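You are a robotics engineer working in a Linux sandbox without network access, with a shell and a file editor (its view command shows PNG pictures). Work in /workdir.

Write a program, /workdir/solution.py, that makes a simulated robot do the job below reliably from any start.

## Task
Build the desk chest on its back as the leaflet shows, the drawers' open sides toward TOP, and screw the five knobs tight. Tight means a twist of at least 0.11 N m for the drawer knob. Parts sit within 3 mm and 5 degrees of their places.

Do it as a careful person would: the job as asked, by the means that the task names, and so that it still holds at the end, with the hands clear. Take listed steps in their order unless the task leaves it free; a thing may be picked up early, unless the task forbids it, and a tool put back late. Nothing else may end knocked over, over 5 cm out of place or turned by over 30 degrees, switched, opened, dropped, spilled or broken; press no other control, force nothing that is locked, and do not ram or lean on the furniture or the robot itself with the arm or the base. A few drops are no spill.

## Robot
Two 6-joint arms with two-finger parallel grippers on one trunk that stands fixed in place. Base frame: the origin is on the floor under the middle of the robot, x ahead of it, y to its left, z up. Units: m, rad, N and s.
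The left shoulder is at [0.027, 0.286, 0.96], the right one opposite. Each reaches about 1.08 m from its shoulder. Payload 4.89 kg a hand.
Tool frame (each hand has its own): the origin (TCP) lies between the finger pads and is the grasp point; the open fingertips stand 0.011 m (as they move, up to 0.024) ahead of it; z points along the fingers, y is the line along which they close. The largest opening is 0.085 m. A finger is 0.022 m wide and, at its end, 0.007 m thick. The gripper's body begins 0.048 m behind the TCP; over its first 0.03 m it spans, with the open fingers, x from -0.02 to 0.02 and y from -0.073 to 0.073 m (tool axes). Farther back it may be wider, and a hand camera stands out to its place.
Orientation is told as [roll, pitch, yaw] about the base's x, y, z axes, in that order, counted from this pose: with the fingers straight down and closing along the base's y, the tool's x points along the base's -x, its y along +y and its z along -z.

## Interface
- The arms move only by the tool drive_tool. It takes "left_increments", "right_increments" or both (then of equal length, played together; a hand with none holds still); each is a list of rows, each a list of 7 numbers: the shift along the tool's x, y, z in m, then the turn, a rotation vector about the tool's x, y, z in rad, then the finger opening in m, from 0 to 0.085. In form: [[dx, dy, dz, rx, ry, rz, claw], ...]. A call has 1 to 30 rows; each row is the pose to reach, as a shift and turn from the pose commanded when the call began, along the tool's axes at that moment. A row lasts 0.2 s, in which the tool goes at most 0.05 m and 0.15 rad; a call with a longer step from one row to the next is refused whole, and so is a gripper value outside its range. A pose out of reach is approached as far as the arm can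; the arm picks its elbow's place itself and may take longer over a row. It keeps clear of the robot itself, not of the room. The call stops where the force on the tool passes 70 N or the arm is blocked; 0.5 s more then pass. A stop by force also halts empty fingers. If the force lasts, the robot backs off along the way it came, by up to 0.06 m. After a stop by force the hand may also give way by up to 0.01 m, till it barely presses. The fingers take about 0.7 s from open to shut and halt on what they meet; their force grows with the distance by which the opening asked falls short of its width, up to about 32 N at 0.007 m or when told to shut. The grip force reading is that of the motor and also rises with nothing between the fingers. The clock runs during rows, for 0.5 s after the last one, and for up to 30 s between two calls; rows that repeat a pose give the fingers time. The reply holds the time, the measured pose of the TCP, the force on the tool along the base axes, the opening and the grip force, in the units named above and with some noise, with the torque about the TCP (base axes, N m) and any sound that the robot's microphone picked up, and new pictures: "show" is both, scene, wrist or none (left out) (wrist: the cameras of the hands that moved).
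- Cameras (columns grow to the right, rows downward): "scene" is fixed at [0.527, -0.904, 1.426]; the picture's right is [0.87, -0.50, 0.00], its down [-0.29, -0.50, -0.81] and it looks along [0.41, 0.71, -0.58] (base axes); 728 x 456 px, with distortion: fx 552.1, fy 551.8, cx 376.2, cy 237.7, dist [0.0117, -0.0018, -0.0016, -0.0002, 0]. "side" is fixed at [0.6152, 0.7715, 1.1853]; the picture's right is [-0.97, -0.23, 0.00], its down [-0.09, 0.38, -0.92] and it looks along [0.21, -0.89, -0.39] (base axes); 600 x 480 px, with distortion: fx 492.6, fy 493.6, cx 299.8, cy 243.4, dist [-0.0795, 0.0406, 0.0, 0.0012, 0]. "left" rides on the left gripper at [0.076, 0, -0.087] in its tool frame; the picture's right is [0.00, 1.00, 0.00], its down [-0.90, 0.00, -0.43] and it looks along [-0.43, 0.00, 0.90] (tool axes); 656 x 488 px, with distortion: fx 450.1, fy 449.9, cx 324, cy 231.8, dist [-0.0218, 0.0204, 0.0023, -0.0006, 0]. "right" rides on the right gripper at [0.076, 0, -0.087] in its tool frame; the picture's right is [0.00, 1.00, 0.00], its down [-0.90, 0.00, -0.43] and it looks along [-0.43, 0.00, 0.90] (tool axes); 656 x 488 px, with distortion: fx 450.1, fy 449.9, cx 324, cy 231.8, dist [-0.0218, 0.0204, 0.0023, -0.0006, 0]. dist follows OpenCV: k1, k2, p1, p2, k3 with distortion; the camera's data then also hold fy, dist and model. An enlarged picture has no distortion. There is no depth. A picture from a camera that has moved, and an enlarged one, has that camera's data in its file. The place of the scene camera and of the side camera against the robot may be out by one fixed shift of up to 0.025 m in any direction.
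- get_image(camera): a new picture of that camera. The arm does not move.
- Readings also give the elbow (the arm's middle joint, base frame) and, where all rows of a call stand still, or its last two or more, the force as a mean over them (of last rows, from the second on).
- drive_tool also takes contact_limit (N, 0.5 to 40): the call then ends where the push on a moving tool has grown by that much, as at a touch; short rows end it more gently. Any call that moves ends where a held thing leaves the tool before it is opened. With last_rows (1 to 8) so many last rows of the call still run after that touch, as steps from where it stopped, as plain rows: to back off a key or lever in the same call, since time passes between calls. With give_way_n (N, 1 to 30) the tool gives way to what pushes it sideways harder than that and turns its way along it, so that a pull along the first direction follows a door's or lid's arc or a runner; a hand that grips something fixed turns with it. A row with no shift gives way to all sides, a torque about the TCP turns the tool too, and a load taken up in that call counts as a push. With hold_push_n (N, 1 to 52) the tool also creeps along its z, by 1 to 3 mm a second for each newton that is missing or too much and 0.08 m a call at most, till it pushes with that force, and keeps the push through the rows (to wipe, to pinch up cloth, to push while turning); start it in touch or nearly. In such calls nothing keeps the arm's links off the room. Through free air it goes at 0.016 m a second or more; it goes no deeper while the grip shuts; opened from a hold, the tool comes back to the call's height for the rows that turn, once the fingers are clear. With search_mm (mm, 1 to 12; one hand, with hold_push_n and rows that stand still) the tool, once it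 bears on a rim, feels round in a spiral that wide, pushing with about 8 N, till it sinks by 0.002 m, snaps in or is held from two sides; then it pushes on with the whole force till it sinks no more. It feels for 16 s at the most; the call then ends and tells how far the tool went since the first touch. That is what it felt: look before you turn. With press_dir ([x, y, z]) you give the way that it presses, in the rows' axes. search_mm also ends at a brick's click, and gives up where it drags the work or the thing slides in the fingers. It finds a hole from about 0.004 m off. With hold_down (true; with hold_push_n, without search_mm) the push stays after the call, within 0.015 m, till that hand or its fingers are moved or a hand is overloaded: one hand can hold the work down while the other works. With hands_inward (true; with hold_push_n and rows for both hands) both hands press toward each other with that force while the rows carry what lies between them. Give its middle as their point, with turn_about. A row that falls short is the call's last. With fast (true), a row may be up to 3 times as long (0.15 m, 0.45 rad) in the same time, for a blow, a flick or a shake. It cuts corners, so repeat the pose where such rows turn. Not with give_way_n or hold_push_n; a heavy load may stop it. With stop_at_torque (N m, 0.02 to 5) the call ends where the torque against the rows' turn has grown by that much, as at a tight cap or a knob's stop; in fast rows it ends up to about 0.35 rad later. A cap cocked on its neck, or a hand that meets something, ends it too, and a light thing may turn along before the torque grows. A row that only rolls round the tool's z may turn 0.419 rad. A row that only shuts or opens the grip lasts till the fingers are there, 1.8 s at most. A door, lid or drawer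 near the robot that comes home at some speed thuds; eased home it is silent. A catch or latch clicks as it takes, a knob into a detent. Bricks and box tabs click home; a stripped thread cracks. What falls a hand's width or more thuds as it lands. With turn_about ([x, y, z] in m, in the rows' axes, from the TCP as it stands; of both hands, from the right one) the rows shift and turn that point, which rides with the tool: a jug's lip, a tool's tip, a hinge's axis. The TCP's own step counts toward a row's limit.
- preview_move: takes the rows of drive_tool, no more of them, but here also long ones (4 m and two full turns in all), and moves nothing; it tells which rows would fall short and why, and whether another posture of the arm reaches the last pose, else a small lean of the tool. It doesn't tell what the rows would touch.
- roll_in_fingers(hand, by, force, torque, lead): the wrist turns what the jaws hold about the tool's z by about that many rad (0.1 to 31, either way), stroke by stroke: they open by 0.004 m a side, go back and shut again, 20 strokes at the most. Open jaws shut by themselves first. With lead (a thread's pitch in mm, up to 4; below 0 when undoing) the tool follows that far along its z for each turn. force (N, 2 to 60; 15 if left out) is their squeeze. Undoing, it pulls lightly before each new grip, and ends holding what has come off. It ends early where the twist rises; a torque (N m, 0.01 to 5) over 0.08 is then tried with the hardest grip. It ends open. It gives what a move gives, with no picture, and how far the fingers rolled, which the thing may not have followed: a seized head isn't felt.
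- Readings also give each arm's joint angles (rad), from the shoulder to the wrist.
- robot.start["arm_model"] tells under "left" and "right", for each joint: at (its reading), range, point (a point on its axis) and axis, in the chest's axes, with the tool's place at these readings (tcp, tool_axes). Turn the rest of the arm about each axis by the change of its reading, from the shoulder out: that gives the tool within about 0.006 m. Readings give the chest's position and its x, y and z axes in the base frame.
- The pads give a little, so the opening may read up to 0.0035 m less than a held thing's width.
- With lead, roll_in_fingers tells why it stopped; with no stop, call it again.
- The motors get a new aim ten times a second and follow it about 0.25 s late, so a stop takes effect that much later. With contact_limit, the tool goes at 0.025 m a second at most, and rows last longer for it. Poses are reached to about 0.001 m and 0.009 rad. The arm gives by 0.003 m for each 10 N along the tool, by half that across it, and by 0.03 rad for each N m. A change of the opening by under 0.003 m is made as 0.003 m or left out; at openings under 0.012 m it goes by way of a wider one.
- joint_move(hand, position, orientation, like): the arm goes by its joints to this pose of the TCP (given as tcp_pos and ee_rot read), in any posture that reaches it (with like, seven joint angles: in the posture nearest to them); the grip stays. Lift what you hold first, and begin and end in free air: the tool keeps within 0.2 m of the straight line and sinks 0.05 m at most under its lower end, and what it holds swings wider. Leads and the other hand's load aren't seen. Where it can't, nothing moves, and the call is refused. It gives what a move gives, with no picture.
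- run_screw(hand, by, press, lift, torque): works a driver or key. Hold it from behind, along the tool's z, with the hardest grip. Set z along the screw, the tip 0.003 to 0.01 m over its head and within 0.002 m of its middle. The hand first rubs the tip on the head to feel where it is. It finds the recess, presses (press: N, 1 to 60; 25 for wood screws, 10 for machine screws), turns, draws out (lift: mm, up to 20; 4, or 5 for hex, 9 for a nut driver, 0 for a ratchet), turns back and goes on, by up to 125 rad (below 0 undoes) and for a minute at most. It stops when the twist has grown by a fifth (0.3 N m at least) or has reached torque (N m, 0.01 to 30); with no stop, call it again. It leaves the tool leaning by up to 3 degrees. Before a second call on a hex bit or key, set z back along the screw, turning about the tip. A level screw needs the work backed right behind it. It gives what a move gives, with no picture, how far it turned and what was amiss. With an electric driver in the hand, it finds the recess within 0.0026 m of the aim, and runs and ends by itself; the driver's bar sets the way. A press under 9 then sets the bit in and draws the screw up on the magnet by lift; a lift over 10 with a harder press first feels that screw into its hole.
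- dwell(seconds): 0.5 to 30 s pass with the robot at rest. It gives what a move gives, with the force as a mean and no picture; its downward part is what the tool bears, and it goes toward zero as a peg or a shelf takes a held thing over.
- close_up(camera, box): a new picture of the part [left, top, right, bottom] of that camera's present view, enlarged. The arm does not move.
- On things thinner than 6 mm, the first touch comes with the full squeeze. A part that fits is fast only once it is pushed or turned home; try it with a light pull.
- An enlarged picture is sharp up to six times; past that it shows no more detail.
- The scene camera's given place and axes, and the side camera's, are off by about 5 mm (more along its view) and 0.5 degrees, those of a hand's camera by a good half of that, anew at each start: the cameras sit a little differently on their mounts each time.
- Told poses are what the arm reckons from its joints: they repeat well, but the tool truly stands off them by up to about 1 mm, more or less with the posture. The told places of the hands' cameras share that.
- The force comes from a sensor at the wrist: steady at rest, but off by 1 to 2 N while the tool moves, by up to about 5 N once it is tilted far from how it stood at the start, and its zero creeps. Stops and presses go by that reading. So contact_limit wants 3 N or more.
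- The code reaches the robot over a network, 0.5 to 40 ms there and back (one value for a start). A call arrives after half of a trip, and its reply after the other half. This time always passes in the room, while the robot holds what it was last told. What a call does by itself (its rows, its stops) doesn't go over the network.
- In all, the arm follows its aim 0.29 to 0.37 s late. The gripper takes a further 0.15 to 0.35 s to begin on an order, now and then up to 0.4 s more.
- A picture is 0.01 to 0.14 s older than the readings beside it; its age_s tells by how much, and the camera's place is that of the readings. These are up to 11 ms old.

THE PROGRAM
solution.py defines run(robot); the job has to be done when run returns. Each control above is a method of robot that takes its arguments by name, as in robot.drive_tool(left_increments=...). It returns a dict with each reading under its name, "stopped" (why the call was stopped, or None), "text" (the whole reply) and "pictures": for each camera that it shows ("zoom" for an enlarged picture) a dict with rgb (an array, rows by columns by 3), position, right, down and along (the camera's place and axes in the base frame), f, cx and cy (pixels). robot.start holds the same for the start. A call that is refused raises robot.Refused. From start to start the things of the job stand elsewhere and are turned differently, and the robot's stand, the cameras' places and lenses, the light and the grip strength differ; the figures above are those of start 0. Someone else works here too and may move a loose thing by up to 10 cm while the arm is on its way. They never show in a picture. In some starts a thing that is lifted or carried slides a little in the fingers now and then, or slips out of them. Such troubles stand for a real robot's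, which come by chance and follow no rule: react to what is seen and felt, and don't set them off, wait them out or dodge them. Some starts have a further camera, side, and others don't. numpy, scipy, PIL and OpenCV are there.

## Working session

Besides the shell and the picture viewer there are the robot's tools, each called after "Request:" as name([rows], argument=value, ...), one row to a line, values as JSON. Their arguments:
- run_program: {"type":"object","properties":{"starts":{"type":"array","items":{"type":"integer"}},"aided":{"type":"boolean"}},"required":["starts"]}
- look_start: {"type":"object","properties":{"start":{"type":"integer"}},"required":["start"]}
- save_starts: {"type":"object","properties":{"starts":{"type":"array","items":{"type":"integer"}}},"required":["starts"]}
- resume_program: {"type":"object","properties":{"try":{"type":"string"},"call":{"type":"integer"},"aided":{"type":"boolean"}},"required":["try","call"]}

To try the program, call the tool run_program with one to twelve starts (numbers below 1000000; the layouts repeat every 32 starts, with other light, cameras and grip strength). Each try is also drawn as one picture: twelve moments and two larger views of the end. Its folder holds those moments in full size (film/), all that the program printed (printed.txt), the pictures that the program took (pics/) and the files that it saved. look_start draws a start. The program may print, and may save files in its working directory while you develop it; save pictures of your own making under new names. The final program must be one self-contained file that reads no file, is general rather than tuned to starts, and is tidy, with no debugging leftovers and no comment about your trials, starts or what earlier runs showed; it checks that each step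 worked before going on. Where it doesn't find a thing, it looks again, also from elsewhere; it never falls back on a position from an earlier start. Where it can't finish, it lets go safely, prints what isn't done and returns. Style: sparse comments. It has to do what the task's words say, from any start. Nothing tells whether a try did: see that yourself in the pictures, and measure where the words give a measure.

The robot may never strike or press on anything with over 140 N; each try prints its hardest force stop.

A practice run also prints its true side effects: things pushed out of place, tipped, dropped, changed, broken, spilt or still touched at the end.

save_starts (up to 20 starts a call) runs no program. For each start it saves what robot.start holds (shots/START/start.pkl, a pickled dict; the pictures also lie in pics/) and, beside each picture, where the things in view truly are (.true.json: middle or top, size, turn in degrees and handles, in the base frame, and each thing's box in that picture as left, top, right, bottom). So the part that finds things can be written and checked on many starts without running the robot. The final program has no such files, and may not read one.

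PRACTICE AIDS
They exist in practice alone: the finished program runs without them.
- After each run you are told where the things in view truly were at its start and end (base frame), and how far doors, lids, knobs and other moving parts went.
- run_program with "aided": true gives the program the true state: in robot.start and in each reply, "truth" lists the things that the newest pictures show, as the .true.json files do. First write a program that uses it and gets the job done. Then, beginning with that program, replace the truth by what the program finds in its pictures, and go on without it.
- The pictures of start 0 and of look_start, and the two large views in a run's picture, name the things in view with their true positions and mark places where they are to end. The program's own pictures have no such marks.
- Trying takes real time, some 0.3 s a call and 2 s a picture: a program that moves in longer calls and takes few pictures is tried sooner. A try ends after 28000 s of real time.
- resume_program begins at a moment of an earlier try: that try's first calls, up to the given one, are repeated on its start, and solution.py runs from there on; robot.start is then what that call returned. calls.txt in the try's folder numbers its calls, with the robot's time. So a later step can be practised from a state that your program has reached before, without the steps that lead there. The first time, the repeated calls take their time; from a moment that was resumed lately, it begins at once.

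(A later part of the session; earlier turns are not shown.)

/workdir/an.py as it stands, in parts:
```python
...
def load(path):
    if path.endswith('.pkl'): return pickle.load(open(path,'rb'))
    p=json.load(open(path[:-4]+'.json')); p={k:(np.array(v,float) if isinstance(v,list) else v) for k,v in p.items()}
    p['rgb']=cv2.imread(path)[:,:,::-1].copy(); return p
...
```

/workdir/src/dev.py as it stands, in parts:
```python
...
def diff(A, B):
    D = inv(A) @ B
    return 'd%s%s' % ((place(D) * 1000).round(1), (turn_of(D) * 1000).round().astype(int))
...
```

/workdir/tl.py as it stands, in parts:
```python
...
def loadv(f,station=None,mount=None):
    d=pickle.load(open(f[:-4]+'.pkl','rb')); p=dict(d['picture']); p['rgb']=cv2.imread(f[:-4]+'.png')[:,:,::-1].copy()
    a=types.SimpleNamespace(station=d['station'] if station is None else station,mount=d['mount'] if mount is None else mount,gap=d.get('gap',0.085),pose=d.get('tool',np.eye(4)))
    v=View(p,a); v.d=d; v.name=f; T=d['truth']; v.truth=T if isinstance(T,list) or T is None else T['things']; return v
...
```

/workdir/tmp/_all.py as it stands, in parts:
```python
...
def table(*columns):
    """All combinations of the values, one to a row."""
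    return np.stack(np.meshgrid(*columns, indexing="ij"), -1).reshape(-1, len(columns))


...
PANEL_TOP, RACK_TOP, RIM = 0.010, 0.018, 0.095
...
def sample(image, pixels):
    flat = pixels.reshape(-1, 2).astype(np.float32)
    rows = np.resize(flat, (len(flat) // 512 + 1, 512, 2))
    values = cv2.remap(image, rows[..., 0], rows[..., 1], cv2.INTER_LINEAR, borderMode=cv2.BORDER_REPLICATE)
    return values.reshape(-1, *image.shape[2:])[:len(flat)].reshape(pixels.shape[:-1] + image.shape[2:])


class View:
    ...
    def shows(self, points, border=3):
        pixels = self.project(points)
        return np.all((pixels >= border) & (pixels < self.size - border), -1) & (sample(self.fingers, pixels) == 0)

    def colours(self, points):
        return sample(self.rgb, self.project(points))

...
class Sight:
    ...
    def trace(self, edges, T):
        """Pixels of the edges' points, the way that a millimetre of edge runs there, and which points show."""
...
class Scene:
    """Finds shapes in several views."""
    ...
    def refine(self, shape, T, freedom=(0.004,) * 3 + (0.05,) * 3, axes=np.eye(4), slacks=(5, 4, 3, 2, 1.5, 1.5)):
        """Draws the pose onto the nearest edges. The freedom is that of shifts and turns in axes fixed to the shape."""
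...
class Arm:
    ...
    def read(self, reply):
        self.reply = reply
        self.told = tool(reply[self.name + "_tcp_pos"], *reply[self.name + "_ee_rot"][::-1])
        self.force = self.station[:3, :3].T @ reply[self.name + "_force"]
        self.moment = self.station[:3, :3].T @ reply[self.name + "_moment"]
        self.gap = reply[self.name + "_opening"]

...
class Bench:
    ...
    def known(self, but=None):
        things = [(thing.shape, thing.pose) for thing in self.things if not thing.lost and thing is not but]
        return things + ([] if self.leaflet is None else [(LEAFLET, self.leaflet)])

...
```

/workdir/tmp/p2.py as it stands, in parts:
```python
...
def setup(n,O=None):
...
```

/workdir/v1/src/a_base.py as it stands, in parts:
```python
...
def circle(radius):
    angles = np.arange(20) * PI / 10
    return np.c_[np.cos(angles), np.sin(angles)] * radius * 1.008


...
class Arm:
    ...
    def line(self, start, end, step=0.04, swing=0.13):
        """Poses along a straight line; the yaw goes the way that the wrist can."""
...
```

```bash
cd /workdir && cat src/i_knobs.py src/j_job.py src/dev.py; cat tmp/s1.py tmp/s2.py; cat tl.py
```

```text
# ---------------------------------------------------------------- the knobs

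LEAD = 0.001
LOOSE = KNOB_WIDTH + SLACK
TIGHT = 0.19  # N m, well over the 0.11 asked for, as the wrist's reading is noisy


def find_stud(view, front, within=0.004):
    """The foot of a grey stud near that point of a drawer's front, if one shows."""
    step = 0.00025
    grid = level_grid(front + STUD / 2 * Z, within + 0.009, step)
    if not view.shows(grid[::8, ::8]).all():
        return None
    rgb = view.colours(grid)
    warmth = (rgb[..., 0] - rgb[..., 2]) / (rgb[..., 0] + rgb[..., 2] + 10)
    sight = front - view.eye
    lean, at = sight[:2] / sight[2] * STUD / 2, level_grid(0 * Z, 0.009, step)[..., :2]
    radius = norm(at - np.clip(at @ lean / (lean @ lean + 1e-12), -1, 1)[..., None] * lean, axis=-1)
    stud, ring = radius < 0.0029, (radius > 0.0031) & (radius < 0.005)
    scores = cv2.filter2D(warmth, -1, (ring / ring.sum() - stud / stud.sum()).astype(np.float32))
    scores[norm((grid - front)[..., :2], axis=-1) > within] = 0
    return grid[np.unravel_index(scores.argmax(), scores.shape)] - STUD / 2 * Z if scores.max() > 0.1 else None


def locate_stud(bench, arm, seat):
    """Where the middle of the knob will be."""
    front, found = place(seat.pose) - KNOB.height / 2 * Z, []
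    for swing in (-0.5, 0.5, 0, 1, -1):
        stud = find_stud(bench.look(arm, front, 0.22, swing, 1.15), front)
        found += [] if stud is None else [stud]
        if len(found) == 2:
            return np.mean(found, 0) + KNOB.height / 2 * Z
    raise Trouble("a drawer's stud is not to be seen")


def set_on(bench, arm, home):
    """Feels the drawer's front with the knob, then lowers the knob until it sinks over the stud."""
    beside = shifted(home, y=-0.017)
    bring(bench, arm, shifted(beside, z=0.003))
    arm.move(shifted(beside, z=0.007) @ arm.hold, step=0.01)
    if not arm.move(shifted(beside, z=-0.008) @ arm.hold, step=0.002, contact_limit=5):
        raise Trouble("a knob does not touch the drawer")
    arm.hold = shifted(arm.hold, z=(arm.pose @ inv(arm.hold))[2, 3] - home[2, 3])
    arm.move(*(shifted(T, z=STUD + 0.008) @ arm.hold for T in (beside, home)), step=0.01, stay=2)
    scene, knob = Scene([arm.look()], bench.known(arm.load)), arm.pose @ inv(arm.hold)
    seen = scene.refine(KNOB, knob, (0.002, 0, 0, 0, 0, 0), slacks=(12, 8, 5, 3, 2))
    if scene.match(KNOB.edges, seen) > 0.3:
        arm.hold = inv(seen) @ arm.pose
    for x, y in NUDGES * 0.8:
        top = shifted(home, x, y, STUD)
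        arm.settle(shifted(top, z=0.004) @ arm.hold)
        arm.move(shifted(top, z=-0.0045) @ arm.hold, step=0.0012, stay=3)
        if (arm.pose @ inv(arm.hold))[2, 3] < top[2, 3] - 0.0015:
            return
        arm.move(shifted(top, z=0.005) @ arm.hold)
    raise Trouble("a knob does not find its stud")


def twist(arm):
    """The torque about the upright, as a mean of several readings."""
    readings = []
    for _ in range(3):
        arm.rest(3)
        readings.append(arm.moment[2])
    return np.mean(readings)


def tighten(arm, pose_at, yaw):
    """With the fingers round the seated knob, turns it in small steps until it bears enough torque."""
    free = twist(arm)
    arm.grip(0)
    for step in range(1, 16):
        arm.drive([pose_at(yaw - 0.035 * step)] * 3)
        if abs(arm.moment[2] - free) > TIGHT + 0.02 and abs(twist(arm) - free) > TIGHT:
            return True
    return False


def screw(arm, home, usual_hold, low, high):
    """Turns the knob down stroke by stroke between the two yaws; tells whether it got tight."""
    x, y, start = place(arm.pose @ inv(arm.hold))
    turn = 0.0

    def pose_at(yaw, ahead=0.0):
        return upright((x, y, max(home[2, 3], start - (turn + ahead) * LEAD / 2 / PI) - 0.001), yaw) @ arm.hold

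    def yaw_now():
        return (low + high) / 2 + wrap(yaw_of(arm.pose @ inv(arm.hold)) - (low + high) / 2)

    def arc(start, end, swing):
        return np.linspace(start, end, 2 + int(abs(end - start) / swing))[1:]

    while turn < 55 and abs(arm.gap - KNOB_WIDTH) < 0.003:
        first = yaw_now()
        yaws = arc(first, low, 0.14 if turn + first - low < 33 else 0.1)
        stopped = arm.drive([pose_at(yaw, first - yaw) for yaw in yaws], stop_at_torque=0.18)
        last = yaw_now()
        turn += max(first - last, 0.3)
        arm.hold = usual_hold
        back = [arm.goal] + [shifted(pose_at(yaw), z=0.001) for yaw in arc(last, high, 0.3)]
        arm.drive(back + back[-1:] * 3, claw=[LOOSE] * (len(back) + 2) + [LOOSE if stopped else 0], fast=True)
        if stopped and tighten(arm, pose_at, high):
            return True
    return False


def screw_on(bench, thing, plan):
    arm = bench.clear_for(plan.take.arm)
    low, high = sweep(arm, plan.seat.pose, plan.take.hold, bench.boxes(thing))
    home = upright(locate_stud(bench, arm, plan.seat), high)
    take(bench, thing, plan.take)
    set_on(bench, arm, home)
    tight = screw(arm, home, plan.take.hold, low, high)
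    let_go(bench, arm)
    if not tight:
        raise Trouble("a knob does not get tight")


# ---------------------------------------------------------------- the job

class Job:
    def __init__(self, robot):
        self.bench = Bench(robot)

    def open_seats(self):
        return [seat for step in STEPS for seat in step if not any(thing.seat is seat for thing in self.bench.things)]

    def get_bearings(self):
        views = [view for arm in self.bench.arms for view in self.bench.locate_station(arm)]
        self.bench.leaflet = find_leaflet(views)
        self.bench.find_lost()

    def in_the_way(self, thing, seats):
        """A stray thing that lies on this one or over its seats."""
        poses = shifted(np.array([seat.pose for seat in seats])[:, None], z=np.arange(0, 0.1, 0.01)).reshape(-1, 4, 4)
        points = carry(np.r_[poses, shifted(thing.pose, z=np.array([0.006, 0.015]))], thing.shape.core)
        strays = [other for other in self.bench.things if not (other is thing or other.seat or other.lost)]
        return next((other for other in sorted(strays, key=lambda other: -other.pose[2, 3])
                     if clearance(points, 0, other.shape.boxes(other.pose)).min() < 0), None)

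    def carry_out(self, thing, plan):
        bench = self.bench
        try:
            if plan.seat and thing.shape is KNOB:
                screw_on(bench, thing, plan)
            else:
                take(bench, thing, plan.take)
                if plan.meeting is not None:
                    hand_over(bench, plan.take.arm, plan.put, plan.meeting)
                put_in(bench, plan.put.arm, plan.seat) if plan.seat else set_down(bench, plan.put.arm, plan.put.pose)
        except Dropped:
            raise
        except Trouble:
            plan.take.arm.failed.append(plan.take.tool)
            raise
        if plan.seat:
            thing.seat, thing.pose = plan.seat, plan.seat.pose
            target = place(thing.pose) * (1, 1, 0) + RIM * Z
            bench.check(thing, bench.look_round(target, 0.2 + norm(thing.shape.body.half), [(-0.5, 1.0), (0.5, 1.0)]))
            if not thing.seat:
                raise Trouble(f"the {plan.seat.name} is not home")

    def advance(self):
        """Makes one move toward filling a seat of the first step that is not finished."""
        bench, waiting = self.bench, self.open_seats()
        seats = next(seats for step in STEPS if (seats := [seat for seat in step if seat in waiting]))
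        things = [thing for thing in bench.things if not thing.seat and not thing.lost and set(thing.seats) & set(seats)]
        if seats[0].shape is KNOB or seats[0].shape in DRAWERS:
            things.sort(key=lambda thing: norm(place(thing.pose)[:2]))
        for thing in things:
            self.focus = thing
            own = [seat for seat in thing.seats if seat in seats][:1 if thing.shape is KNOB else 5]
            stray = self.in_the_way(thing, own)
            if stray:
                self.focus, thing, own = stray, stray, [seat for seat in stray.seats if seat in waiting]
            bench.study(thing)
            plan = Planner(bench, thing, own).best(aside=bool(stray))
            if plan:
                return self.carry_out(thing, plan)
        raise Trouble(f"there is no way to get at the {seats[0].name}")

    def free_hands(self):
        """Sets down what the hands still hold."""
        for arm in self.bench.arms:
            try:
                if arm.load:
                    unload(self.bench, arm)
            except Trouble:
                if arm.load:
                    let_go(self.bench, arm)

    def work(self):
        self.get_bearings()
        for _ in range(90):
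            if not self.open_seats():
                return
            try:
                self.advance()
            except Trouble as trouble:
                print("Trouble:", trouble)
                self.free_hands()
                self.bench.review(place(self.focus.pose))
                self.bench.find_lost()


def run(robot):
    job = Job(robot)
    try:
        job.work()
    except Trouble as trouble:
        print("Stopped:", trouble)
        job.free_hands()
    for arm in job.bench.arms:
        job.bench.park(arm)
    missing = [seat.name for seat in job.open_seats()]
    print("Not done: " + ", ".join(missing) if missing else "The chest is built and its knobs are tight.")


# ---- development only
import pickle, os, time, traceback, base64, random
np.set_printoptions(suppress=True, linewidth=200, precision=4)
_LOG = open('log.txt', 'w')
def L(*a):
    print(*map(short, a), file=_LOG); _LOG.flush()
def short(x):
    if isinstance(x, np.ndarray) and x.shape == (4, 4): return 'T%s%s' % (x[:3, 3].round(4), turn_of(x @ DOWN if x[2, 2] < -0.3 else x).round(2))
    if isinstance(x, Arm): return x.name
    if isinstance(x, (float, np.floating)): return '%.3f' % x
    return str(x)
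def diff(A, B):
    D = inv(A) @ B
    return 'd%s%s' % ((place(D) * 1000).round(1), (turn_of(D) * 1000).round().astype(int))
_n, TAG, TRUTH, CALLS, JOB, ALL = [0], ['v'], [None], [0], [None], {}
DROP = {}
RESUME = {}
class Spy:
    def __init__(s, robot): s._r = robot; s.start = robot.start; s.Refused = robot.Refused
    def __getattr__(s, k):
        f = getattr(s._r, k)
        def g(**kw):
            r = f(**kw); CALLS[0] += 1
            if r.get('truth') and r.get('pictures'):
                T = r['truth']; TRUTH[0] = T if isinstance(T, list) else T['things']
            return r
        return g
def nearest(shape, T):
    arm = JOB[0].bench.right if T[1, 3] < 0 else JOB[0].bench.left
    c = carry(arm.station @ T, (0, 0, 0.0045 * (shape in DRAWERS)))
    ts = [t for t in TRUTH[0] or [] if shape.name in t['name']]
    if not ts: return 'truth -'
    t = min(ts, key=lambda t: norm(np.array(t['centre']) - c))
    return 'truth%s y%s t%s' % (((np.array(t['centre']) - c) * 1000).round().astype(int), t['yaw'], t['tilt'])
def state():
    b = JOB[0].bench; seats = list(itertools.chain(*STEPS))
    return dict(arms=[(a.station, a.mount, a.aim, a.claw) for a in b.arms], leaflet=b.leaflet, parked=b.arms.index(b.parked) if b.parked else None,
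                things=[(t.pose, t.lost, seats.index(t.seat) if t.seat else None) for t in b.things],
                loads=[(b.things.index(a.load), a.hold, a.width) if a.load else None for a in b.arms])
def restore(b, st):
    seats = list(itertools.chain(*STEPS))
    for a, v in zip(b.arms, st['arms']): a.station, a.mount, a.aim, a.claw = v
    b.leaflet = st['leaflet']; b.parked = None if st['parked'] is None else b.arms[st['parked']]
    for t, (pose, lost, seat) in zip(b.things, st['things']): t.pose, t.lost, t.seat = pose, lost, None if seat is None else seats[seat]
def hook(owner, name):
    def deco(f):
        old = owner[name] if isinstance(owner, dict) else getattr(owner, name)
        def new(*a, **k): return f(old, *a, **k)
        owner.__setitem__(name, new) if isinstance(owner, dict) else setattr(owner, name, new)
    return deco
G = globals()
@hook(View, '__init__')
def _(old, self, picture, arm):
    old(self, picture, arm)
    _n[0] += 1
    self.name = name = '%03d_%s_%s' % (_n[0], TAG[0], arm.name[0])
    cv2.imwrite(name + '.png', picture['rgb'][:, :, ::-1])
    pickle.dump(dict(picture={k: v for k, v in picture.items() if k != 'rgb'}, station=arm.station, mount=arm.mount, truth=TRUTH[0], tool=arm.pose, gap=arm.gap, state=state()), open(name + '.pkl', 'wb'))
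@hook(Arm, 'drive')
def _(old, self, poses, claw=None, **o):
    try:
        return old(self, poses, claw, **o)
    finally:
        e = np.r_[self.pose[:3, 3] - poses[-1][:3, 3], turn_of(self.pose @ inv(poses[-1]))] * 1000
        extra = [l for l in self.reply['text'].split('\n') if l.startswith('heard')]
        L('   ', CALLS[0], self.name[0], 't%.0f' % self.reply['time'], len(poses), self.pose, 'e', np.round(e, 1), 'F', np.round(self.force, 1), 'M', np.round(self.moment, 2), 'g', '%.4f' % self.gap, 'm%.3f' % self.spare(self.pose), (self.reply['stopped'] or '')[8:75], *extra)
def tagged(owner, name, tag):
    @hook(owner, name)
    def _(old, *a, **k):
        before, TAG[0] = TAG[0], tag
        try: return old(*a, **k)
        finally: TAG[0] = before
for o, n, t in ((Bench, 'locate_station', 'cal'), (Bench, 'survey', 'sur'), (Bench, 'study', 'study'), (Bench, 'review', 'rev'), (Bench, 'search', 'close'),
                (G, 'take', 'take'), (G, 'regard', 'held'), (G, 'locate_stud', 'stud'), (G, 'set_on', 'seton'), (Job, 'carry_out', 'home')): tagged(o, n, t)
@hook(Bench, 'check')
def _(old, self, thing, views):
    before, sc = thing.pose, Scene(views, self.known(thing))
    r = old(self, thing, views)
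    T = sc.refine(thing.shape, thing.pose) if thing.seat else thing.pose
    L(' check', views[-1].name, thing.shape.name, 'LOST' if thing.lost else 'seated' if thing.seat else 'ok', 's%.2f' % sc.score(thing.shape, T), 'vis%.2f' % sc.tally(thing.shape.edges, T)[1], diff(before, T), nearest(thing.shape, T))
    return r
@hook(Scene, 'search')
def _(old, self, shape, centre, reach, *a):
    t = time.time(); r = old(self, shape, centre, reach, *a)
    L(' search', self.sights[-1].view.name, shape.name, centre.round(3), [round(float(s), 2) for s, _ in r[:3]], *([r[0][1], nearest(shape, r[0][1])] if r else []), '%.0fs' % (time.time() - t))
    return r
@hook(Scene, 'open_side')
def _(old, *a):
    r = old(*a); L(' votes', r); return r
@hook(Bench, 'survey')
def _(old, self):
    old(self); L('SURVEY lost:', [t.shape.name for t in self.lost()])
@hook(Planner, 'best')
def _(old, self, aside=False):
    t = time.time(); p = old(self, aside)
    def desc(g): return '%s w%.0f tip%s tilt%.2f' % (g.arm.name[0], g.width * 1000, np.round(carry(g.hold, (0, 0, fingertip(g.width))) * 1000).astype(int), np.arccos(-g.tool[2, 2]))
    L('PLAN', self.shape.name, self.thing.pose, 'aside' * aside, *(['NONE'] if p is None else ['%.2f' % p.cost, desc(p.take), '->', 'HAND ' + desc(p.put) if p.meeting is not None else p.seat.name if p.seat else short(p.put.pose)]))
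    return p
@hook(G, 'close_on')
def _(old, arm, thing, grip, T):
    L(' last look', diff(grip.tool, T)); return old(arm, thing, grip, T)
@hook(G, 'regard')
def _(old, bench, arm, first=False):
    before = arm.hold; hold, score = r = old(bench, arm, first)
    L(' regard', _n[0], 'first' * first, 's%.2f' % score, diff(before, hold), 'TAKEN' * (arm.hold is not before), nearest(arm.load.shape, arm.pose @ inv(arm.hold)))
    return r
@hook(G, 'enter')
def _(old, *a):
    r = old(*a)
    if not r: L(' enter failed')
    return r
@hook(G, 'screw')
def _(old, *a):
    t = a[0].reply['time']; r = old(*a); L(' screw', r, '%.0fs' % (a[0].reply['time'] - t), a[3], a[4]); return r
@hook(Job, 'advance')
def _(old, self):
    self.bench.left.rest(1)
    pickle.dump(state(), open('state_%d.pkl' % CALLS[0], 'wb'))
    L('ADVANCE call', CALLS[0], 'open', len(self.open_seats()))
    try: return old(self)
    except Trouble as e:
        L('TROUBLE', e); ALL['troubles'] = ALL.get('troubles', 0) + 1
        if ALL['troubles'] > DROP.get('most', 8): raise RuntimeError('too many troubles')
        raise
@hook(Arm, 'travel')
def _(old, self, end, boxes, **o):
    if self.load and random.random() < DROP.get(self.load.shape.name, 0) and not getattr(self.load, 'dropped', False):
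        self.load.dropped = True
        path = self.route(self.goal, end, boxes, carry(inv(self.hold), self.load.shape.core))
        k = random.randrange(len(path)); rows = [self.goal]
        for T in path[:k + 1]: rows.extend(between(rows[-1], T, 0.048, 0.14))
        more = list(rows)
        for T in path[k + 1:k + 3]: more.extend(between(more[-1], T, 0.048, 0.14))
        more = more[:len(rows) + 1]
        self.drive(more[1:], claw=[0] * (len(more) - 3) + [min(OPEN, self.width + 0.008)] * 2 if len(more) > 3 else min(OPEN, self.width + 0.008))
        L('FORCED DROP', self.load.shape.name, k, len(path), self.pose @ inv(self.hold))
        self.lose_load()
    return old(self, end, boxes, **o)
@hook(Job, '__init__')
def _(old, self, robot):
    old(self, robot); JOB[0] = self
@hook(Job, 'get_bearings')
def _(old, self):
    key = round(self.bench.left.reply['time'], 1)
    if key > 1:
        restore(self.bench, pickle.loads(base64.b64decode(min(RESUME.items(), key=lambda kv: abs(kv[0] - key))[1])))
        ALL.get('resumed', lambda job: None)(self)
    else:
        old(self); L('BEARINGS', self.bench.left.station, self.bench.right.station, self.bench.leaflet)
@hook(G, 'run')
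def _(old, robot):
    robot = Spy(robot)
    try: old(robot); L('END', [s.name for s in JOB[0].open_seats()])
    except Exception as e:
        L('CRASH', traceback.format_exc()[-900:]); print('CRASH', repr(e))
exec(open('/workdir/tmp/p2.py').read().split("if __name__")[0])
for run in sys.argv[1:]:
    fs=sorted(glob.glob(f'/workdir/runs/{run}/*_sur_r.png'))[:5]; views=[loadv(f) for f in fs]
    n=int(run.split('start')[1]); job=Job(FakeRobot(n)); b=job.bench
    it=iter(views); b.look=lambda *a:next(it); b.clear_for=lambda a:a
    oldr=Scene.ranked
    def rk(self,shape,poses):
        r=oldr(self,shape,poses); print('   ',shape.name,[(round(float(s),2),round(float(T[2,2]),1)) for s,T in r]); return r
    Scene.ranked=rk
    t=time.time(); b.survey(); Scene.ranked=oldr; print(run,[t.shape.name for t in b.lost()],'%.1fs'%(time.time()-t))
exec(open('/workdir/tmp/p2.py').read().split("if __name__")[0])
ims=[];labels=[]
for run in sys.argv[1:]:
    fs=sorted(glob.glob(f'/workdir/runs/{run}/*_sur_r.png'))[:5]; views=[loadv(f) for f in fs]
    n=int(run.split('start')[1]); job,b=setup(n)
    sc=Scene(views,b.known()[:10])
    for th in b.things[10:15]:
        T=sc.refine(th.shape,th.pose); sh=th.shape
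        out=[]
        for tint,points in sh.skin.items():
            rgb=np.concatenate([sample(s.view.rgb,px[seen]) for s in sc.sights for px,_,seen in [s.trace(points,T)]])
            r,y=-np.diff(np.log(rgb+5)).T
            out.append('%s %.2f r%.2f y%.2f R%.0f'%(tint.__name__,tint(r,y).mean(),np.median(r),np.median(y),np.median(rgb[:,0])))
        full=Scene(views,b.known(th))
        print(run,sh.name,'match %.2f (known %.2f)'%(sc.match(sh.edges,T),full.match(sh.edges,T)),'tint %.2f'%sc.tinted(sh,T),out)
    ims+= [v.rgb[:,:,::-1].clip(0,255).astype(np.uint8) for v in views[2:5]]
sheet(ims,3,(500,372))
import sys, glob, pickle, types, os, time, re
src=''.join(open('/workdir/src/'+f).read() for f in sorted(os.listdir('/workdir/src')) if f[1]=='_' and f.endswith('.py'))
open('/workdir/tmp/_all.py','w').write(src); exec(compile(src,'/workdir/tmp/_all.py','exec'))
np.set_printoptions(suppress=True, linewidth=200, precision=4)
def loadv(f,station=None,mount=None):
    d=pickle.load(open(f[:-4]+'.pkl','rb')); p=dict(d['picture']); p['rgb']=cv2.imread(f[:-4]+'.png')[:,:,::-1].copy()
    a=types.SimpleNamespace(station=d['station'] if station is None else station,mount=d['mount'] if mount is None else mount,gap=d.get('gap',0.085),pose=d.get('tool',np.eye(4)))
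    v=View(p,a); v.d=d; v.name=f; T=d['truth']; v.truth=T if isinstance(T,list) or T is None else T['things']; return v
class FakeRobot:
    def __init__(s,n=0): s.start=pickle.load(open(f'/workdir/shots/{n}/start.pkl','rb'))
def draw(sight,shape,T,k=3,pad=15,dots=True):
    v=sight.view; px,_,ok=sight.trace(shape.edges,T); lo=np.maximum(px.min(0)-pad,0).astype(int); hi=np.minimum(px.max(0)+pad,v.size).astype(int)
    if (hi-lo).min()<4: return np.zeros((10,10,3),np.uint8)
    im=cv2.resize((255*(v.rgb[lo[1]:hi[1],lo[0]:hi[0],::-1].clip(0,255)/255)**0.8).astype(np.uint8),None,fx=k,fy=k,interpolation=cv2.INTER_CUBIC)
    if dots:
        for p in px[ok]: cv2.circle(im,tuple((((p-lo+0.5)*k-0.5)*16).astype(int).tolist()),20,(255,255,0),-1,cv2.LINE_AA,4)
    return im
def sheet(ims,cols,size,out='tmp/a.png',labels=None):
    cells=[]
    for i,im in enumerate(ims):
        s=min(size[0]/im.shape[1],size[1]/im.shape[0]); r=cv2.resize(im,None,fx=s,fy=s,interpolation=cv2.INTER_AREA); c=np.zeros((size[1],size[0],3),np.uint8); c[:r.shape[0],:r.shape[1]]=r[:size[1],:size[0]]
        if labels: cv2.putText(c,labels[i],(2,12),0,0.42,(255,255,255),3); cv2.putText(c,labels[i],(2,12),0,0.42,(0,0,200),1)
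        cells.append(c)
    while len(cells)%cols: cells.append(cells[0]*0)
    cv2.imwrite(out,np.vstack([np.hstack(cells[i:i+cols]) for i in range(0,len(cells),cols)]))
```

```bash
cd /workdir && ls runs | tr '\n' ' '; cat tmp/p2.py; ls runs/023_start2 | head -60 | tr '\n' ' '; df -h . | tail -1
```

```text
002_start1 003_start0 004_start0 005_start1 006_start1 006_start9 007_start1 008_start1 009_start1 010_start1 011_start1 012_start1 013_start1 014_start1 015_start0 015_start14 015_start2 015_start5 015_start7 015_start9 016_start0 017_start14 017_start2 017_start7 017_start9 018_start0 019_start0 020_start0 021_start0 022_start0 023_start1 023_start12 023_start13 023_start2 023_start3 023_start5 023_start6 023_start7 023_start8 023_start9 024_start12 024_start8 025_start12 026_start33 026_start34 026_start35 026_start37 026_start38 026_start39 026_start41 026_start42 026_start43 026_start45 026_start46 026_start47 027_start1 exec(open('/workdir/tl.py').read())
import json
OS={0:(0.899,-0.1),4:(0.899,-0.1),5:(0.899,-0.05),6:(0.849,0),15:(0.849,0),9:(0.849,0.05)}
for k in (1,8,11,14): OS[k]=(0.849,-0.1)
for k in (2,3,7,10,12,13): OS[k]=(0.849,-0.05)
def setup(n,O=None):
    job=Job(FakeRobot(n)); b=job.bench; S=frame((*OS[n],0.74))
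    for a in b.arms: a.station=S if O is None else frame((*O,0.74))
    d=json.load(open(glob.glob(f'/workdir/shots/{n}/pics/*scene.true.json')[0])); d=d if isinstance(d,list) else d['things']
    for t in d:
        sh={'small drawer':SMALL,'wide drawer':WIDE,'drawer knob':KNOB}.get(t['name'])
        if sh:
            th=next(x for x in b.things if x.lost and x.shape is sh); th.lost=False
            th.pose=upright((*(np.array(t['centre'][:2])-OS[n]),sh.height/2),np.radians(t['yaw']))
    b.leaflet=upright((0.17,0.1,0))@frame(turn=0.52*Y)@upright(LEAFLET.body.half*Z,PI/2)
    return job,b
def desc(g):
    z=g.hold[:3,2]; tip=carry(g.hold,(0,0,fingertip(g.width)))
    return '%s w%.0f tip%s tilt%.2f'%(g.arm.name[0],g.width*1000,np.round(tip*1000).astype(int),np.arccos(-g.tool[2,2]))
def show(b,th,plan,t):
    if plan is None: print('   NO PLAN',th.shape.name); return
    a=plan.take.arm; boxes=b.boxes(th)
    park=tool(carry(inv(a.station),a.shoulder+(0.45,0.05*a.side,0.08)))
    r0=a.route(park,backed(plan.take.tool),b.boxes())
    end=plan.meeting@plan.take.hold if plan.meeting is not None else shifted(plan.put.tool,z=0.025+(th.shape.guide if plan.seat else 0))
    a.width=plan.take.width; load=carry(inv(plan.take.hold),th.shape.core); t1=time.time()
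    r1=a.route(shifted(plan.take.tool,z=0.018),end,boxes,load)
    print('  %-13s %.2f %s %s'%(th.shape.name,plan.cost,desc(plan.take),'' if np.allclose(plan.take.tool,plan.take.pose@plan.take.hold) else 'LEAN %.2f'%norm(turn_of(plan.take.tool@inv(plan.take.pose@plan.take.hold)))),'->',('HAND '+desc(plan.put) if plan.meeting is not None else plan.seat.name if plan.seat else 'spot %s up%s'%(place(plan.put.pose).round(2),plan.put.pose[2,:3].round())), 'R',None if r0 is None else len(r0),None if r1 is None else (len(r1),round(carry(r1,load)[...,2].min(1).mean(),3)),'%.1f+%.1fs'%(t1-t,time.time()-t1))
def play(job,b,steps):
    for step in steps:
        for _ in range(14):
            seats=[s for s in step if s in job.open_seats()]
            things=[t for t in b.things if not t.seat and not t.lost and set(t.seats)&set(seats)]
            if not things: break
            if step in STEPS[-2:]: things.sort(key=lambda t:norm(place(t.pose)[:2]))
            th=things[0]; t=time.time(); plan=Planner(b,th,[s for s in th.seats if s in seats][:1 if th.shape is KNOB else 5]).best(); show(b,th,plan,t)
            if plan is None: th.lost=True; continue
            th.pose=plan.put.pose; th.seat=plan.seat
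if __name__=='__main__':
  for n in map(int,sys.argv[1:]):
    print('layout',n,OS[n]); job,b=setup(n); play(job,b,STEPS)
001_cal_l.pkl 001_cal_l.png 002_cal_l.pkl 002_cal_l.png 003_cal_l.pkl 003_cal_l.png 004_cal_l.pkl 004_cal_l.png 005_cal_l.pkl 005_cal_l.png 006_cal_l.pkl 006_cal_l.png 007_cal_l.pkl 007_cal_l.png 008_cal_l.pkl 008_cal_l.png 009_cal_l.pkl 009_cal_l.png 010_cal_r.pkl 010_cal_r.png 011_cal_r.pkl 011_cal_r.png 012_cal_r.pkl 012_cal_r.png 013_cal_r.pkl 013_cal_r.png 014_cal_r.pkl 014_cal_r.png 015_cal_r.pkl 015_cal_r.png 016_cal_r.pkl 016_cal_r.png 017_cal_r.pkl 017_cal_r.png 018_cal_r.pkl 018_cal_r.png 019_sur_r.pkl 019_sur_r.png 020_sur_r.pkl 020_sur_r.png 021_sur_r.pkl 021_sur_r.png 022_sur_r.pkl 022_sur_r.png 023_sur_r.pkl 023_sur_r.png 024_over_l.pkl 024_over_l.png 025_in_l.pkl 025_in_l.png 026_over_l.pkl 026_over_l.png 027_in_l.pkl 027_in_l.png 028_over_l.pkl 028_over_l.png 029_in_l.pkl 029_in_l.png 030_over_l.pkl 030_over_l.png /dev/vda        252G  4.0G   78G   5% /
```

```bash
cd /workdir && cat > tmp/c1.py <<'E'
exec(open('/workdir/tmp/p2.py').read().split("if __name__")[0])
PAN=table(np.linspace(-0.07,0.07,8),np.linspace(-0.1,0.1,9),PANEL_TOP)
def ry(rgb): return np.median(-np.diff(np.log(rgb+5)),0)
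for run in sys.argv[1:]:
    n=int(run.split('start')[1])%32
    out=run+' '
    for side in 'lr':
        fs=sorted(glob.glob(f'/workdir/runs/{run}/*_cal_{side}.png'))[1:9]
        last=pickle.load(open(fs[-1][:-4]+'.pkl','rb'))
        vs=[loadv(f,last['station'],last['mount']) for f in fs]
        rgb=np.concatenate([v.colours(PAN[v.shows(PAN)]) for v in vs])
        out+=' %s panel %s %s'%(side,np.median(rgb,0).round(),ry(rgb).round(2))
    print(out)
    fs=sorted(glob.glob(f'/workdir/runs/{run}/*_sur_r.png'))[:5]; views=[loadv(f) for f in fs]
    try: job,b=setup(n)
    except Exception as e: print('   no setup'); continue
    sc=Scene(views,b.known()[:10]); acc={}
    for th in b.things[10:]:
        if th.lost: continue
        T=sc.refine(th.shape,th.pose); sh=th.shape
        for tint,points in sh.skin.items():
            rgb=np.concatenate([sample(s.view.rgb,px[seen]) for s in sc.sights for px,_,seen in [s.trace(points,T)]])
            acc.setdefault(tint.__name__,[]).append(rgb)
    p=ry(rgb*0+np.median(np.concatenate([v.colours(PAN[v.shows(PAN)]) for v in vs]),0))
    for k,v in acc.items():
        v=np.concatenate(v); v=v[v[:,0]<245]; d=-np.diff(np.log(v+5))-p
        print('     %-6s rel r %s y %s  R %s'%(k,np.percentile(d[:,0],[10,50,90]).round(2),np.percentile(d[:,1],[10,50,90]).round(2),np.percentile(v[:,0],[10,50,90]).round()))
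E
python3 tmp/c1.py $(cd runs; ls -d 023_*)
```

```text
023_start1  l panel [196. 176. 135.] [0.1  0.26] r panel [221. 184. 129.] [0.19 0.34]
     brown  rel r [0.1  0.23 0.37] y [0.01 0.16 0.38]  R [ 57.  94. 173.]
     pale   rel r [-0.01  0.03  0.14] y [0.03 0.11 0.25]  R [ 94. 149. 195.]
     brass  rel r [0.01 0.15 0.2 ] y [0.36 0.67 0.81]  R [129. 178. 229.]
023_start12  l panel [208. 175. 124.] [0.17 0.33] r panel [184. 158. 112.] [0.16 0.34]
     brown  rel r [0.07 0.21 0.34] y [-0.03  0.11  0.3 ]  R [ 40.  75. 133.]
     pale   rel r [-0.03  0.    0.11] y [-0.01  0.08  0.17]  R [ 52. 115. 168.]
     brass  rel r [0.07 0.1  0.2 ] y [0.47 0.57 0.82]  R [ 86. 153. 178.]
023_start13  l panel [222. 203. 159.] [0.09 0.24] r panel [202. 178. 134.] [0.13 0.28]
     brown  rel r [0.13 0.24 0.36] y [-0.02  0.14  0.26]  R [ 59.  98. 164.]
     pale   rel r [-0.03  0.06  0.2 ] y [-0.03  0.18  0.29]  R [ 63. 130. 212.]
     brass  rel r [0.04 0.13 0.16] y [0.44 0.63 0.72]  R [ 97. 169. 193.]
023_start2  l panel [235. 214. 177.] [0.09 0.19] r panel [192. 171. 127.] [0.12 0.3 ]
     brown  rel r [0.1  0.25 0.38] y [0.01 0.19 0.38]  R [ 58.  89. 152.]
     pale   rel r [-0.02  0.04  0.12] y [-0.    0.16  0.24]  R [101. 145. 181.]
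     brass  rel r [0.06 0.09 0.16] y [0.5  0.62 0.76]  R [114. 173. 185.]
023_start3  l panel [242. 212. 163.] [0.13 0.26] r panel [215. 197. 148.] [0.08 0.28]
     brown  rel r [0.03 0.19 0.29] y [-0.05  0.11  0.24]  R [ 52. 101. 158.]
     pale   rel r [-0.05  0.03  0.14] y [-0.04  0.14  0.24]  R [ 56. 134. 184.]
     brass  rel r [-0.01  0.12  0.21] y [0.32 0.6  0.8 ]  R [108. 154. 224.]
023_start5  l panel [220. 195. 150.] [0.12 0.26] r panel [194. 169. 124.] [0.14 0.3 ]
     brown  rel r [0.08 0.22 0.35] y [-0.04  0.15  0.32]  R [ 45.  80. 141.]
     pale   rel r [-0.02  0.05  0.19] y [0.02 0.14 0.32]  R [ 49. 109. 168.]
     brass  rel r [-0.13  0.04  0.13] y [-0.26  0.47  0.82]  R [ 78. 173. 225.]
023_start6  l panel [192. 163. 123.] [0.15 0.27] r panel [195. 163. 114.] [0.18 0.34]
     brown  rel r [0.07 0.17 0.25] y [-0.07  0.08  0.27]  R [ 43.  85. 140.]
     pale   rel r [-0.07 -0.02  0.02] y [-0.03  0.09  0.2 ]  R [ 85. 123. 175.]
     brass  rel r [0.04 0.1  0.17] y [0.47 0.61 0.76]  R [ 80. 138. 184.]
023_start7  l panel [203. 185. 146.] [0.09 0.23] r panel [217. 187. 139.] [0.14 0.29]
     brown  rel r [0.1  0.23 0.37] y [-0.02  0.13  0.28]  R [ 56.  95. 162.]
     pale   rel r [-0.03  0.04  0.2 ] y [0.   0.13 0.26]  R [ 62. 138. 193.]
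     brass  rel r [0.04 0.12 0.15] y [0.46 0.66 0.78]  R [ 77. 186. 196.]
023_start8  l panel [231. 203. 153.] [0.12 0.28] r panel [207. 180. 129.] [0.14 0.32]
     brown  rel r [0.05 0.2  0.29] y [-0.06  0.13  0.25]  R [ 56. 105. 173.]
     pale   rel r [-0.04  0.01  0.13] y [-0.01  0.14  0.25]  R [ 88. 136. 206.]
     brass  rel r [-0.01  0.12  0.22] y [0.48 0.64 0.82]  R [ 68. 149. 197.]
023_start9  l panel [226. 208. 172.] [0.08 0.19] r panel [240. 199. 145.] [0.19 0.31]
     brown  rel r [0.1  0.23 0.38] y [-0.02  0.15  0.32]  R [ 71. 118. 193.]
     pale   rel r [-0.01  0.04  0.21] y [0.02 0.11 0.31]  R [ 92. 169. 218.]
     brass  rel r [0.06 0.11 0.22] y [0.41 0.5  0.79]  R [118. 192. 229.]
```

```bash
cd /workdir && cat > tmp/c2.py <<'E'
exec(open('/workdir/tmp/p2.py').read().split("if __name__")[0])
PAN=table(np.linspace(-0.07,0.07,8),np.linspace(-0.1,0.1,9),PANEL_TOP)
def hue(rgb): return -np.diff(np.log(rgb[rgb[:,0]<245]+5))
im=np.full((600,900,3),255,np.uint8)
def plot(d,c):
    for r,y in d[::max(1,len(d)//250)]:
        cv2.circle(im,(int(300+y*550),int(400-r*550)),1,c,-1)
for run in sys.argv[1:]:
    n=int(run.split('start')[1])%32
    fs=sorted(glob.glob(f'/workdir/runs/{run}/*_cal_r.png'))[1:9]
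    last=pickle.load(open(fs[-1][:-4]+'.pkl','rb'))
    vs=[loadv(f,last['station'],last['mount']) for f in fs]
    p=np.median(hue(np.concatenate([v.colours(PAN[v.shows(PAN)]) for v in vs])),0)
    fs=sorted(glob.glob(f'/workdir/runs/{run}/*_sur_r.png'))[:5]; views=[loadv(f) for f in fs]
    job,b=setup(n)
    sc=Scene(views,b.known()[:10]); acc={}
    for th in b.things[10:]:
        if th.lost: continue
        T=sc.refine(th.shape,th.pose); sh=th.shape
        for tint,points in sh.skin.items():
            rgb=np.concatenate([sample(s.view.rgb,px[seen]) for s in sc.sights for px,_,seen in [s.trace(points,T)]])
            acc.setdefault(tint.__name__,[]).append(rgb)
    for k,v in acc.items(): plot(hue(np.concatenate(v))-p,dict(pale=(0,180,0),brown=(0,0,200),brass=(200,0,200))[k])
    B=table(np.linspace(-0.24,0.1,12),np.linspace(-0.64,-0.2,12),0)
    d=hue(np.concatenate([v.colours(B[v.shows(B)]) for v in views]))-p; plot(d,(200,100,0)); print(run,'bench',np.median(d,0).round(2))
for k in range(-4,11):
    cv2.line(im,(300+k*55,0),(300+k*55,600),(200,200,200) if k else (0,0,0)); cv2.line(im,(0,400-k*55),(900,400-k*55),(200,200,200) if k else (0,0,0))
cv2.imwrite('tmp/a.png',im)
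E
python3 tmp/c2.py $(cd runs; ls -d 023_*)
```

```text
023_start1 bench [-0.23 -0.18]
023_start12 bench [-0.25 -0.18]
023_start13 bench [-0.21 -0.17]
023_start2 bench [-0.21 -0.16]
023_start3 bench [-0.24 -0.18]
023_start5 bench [-0.23 -0.17]
023_start6 bench [-0.28 -0.19]
023_start7 bench [-0.24 -0.19]
023_start8 bench [-0.26 -0.2 ]
023_start9 bench [-0.28 -0.24]
```

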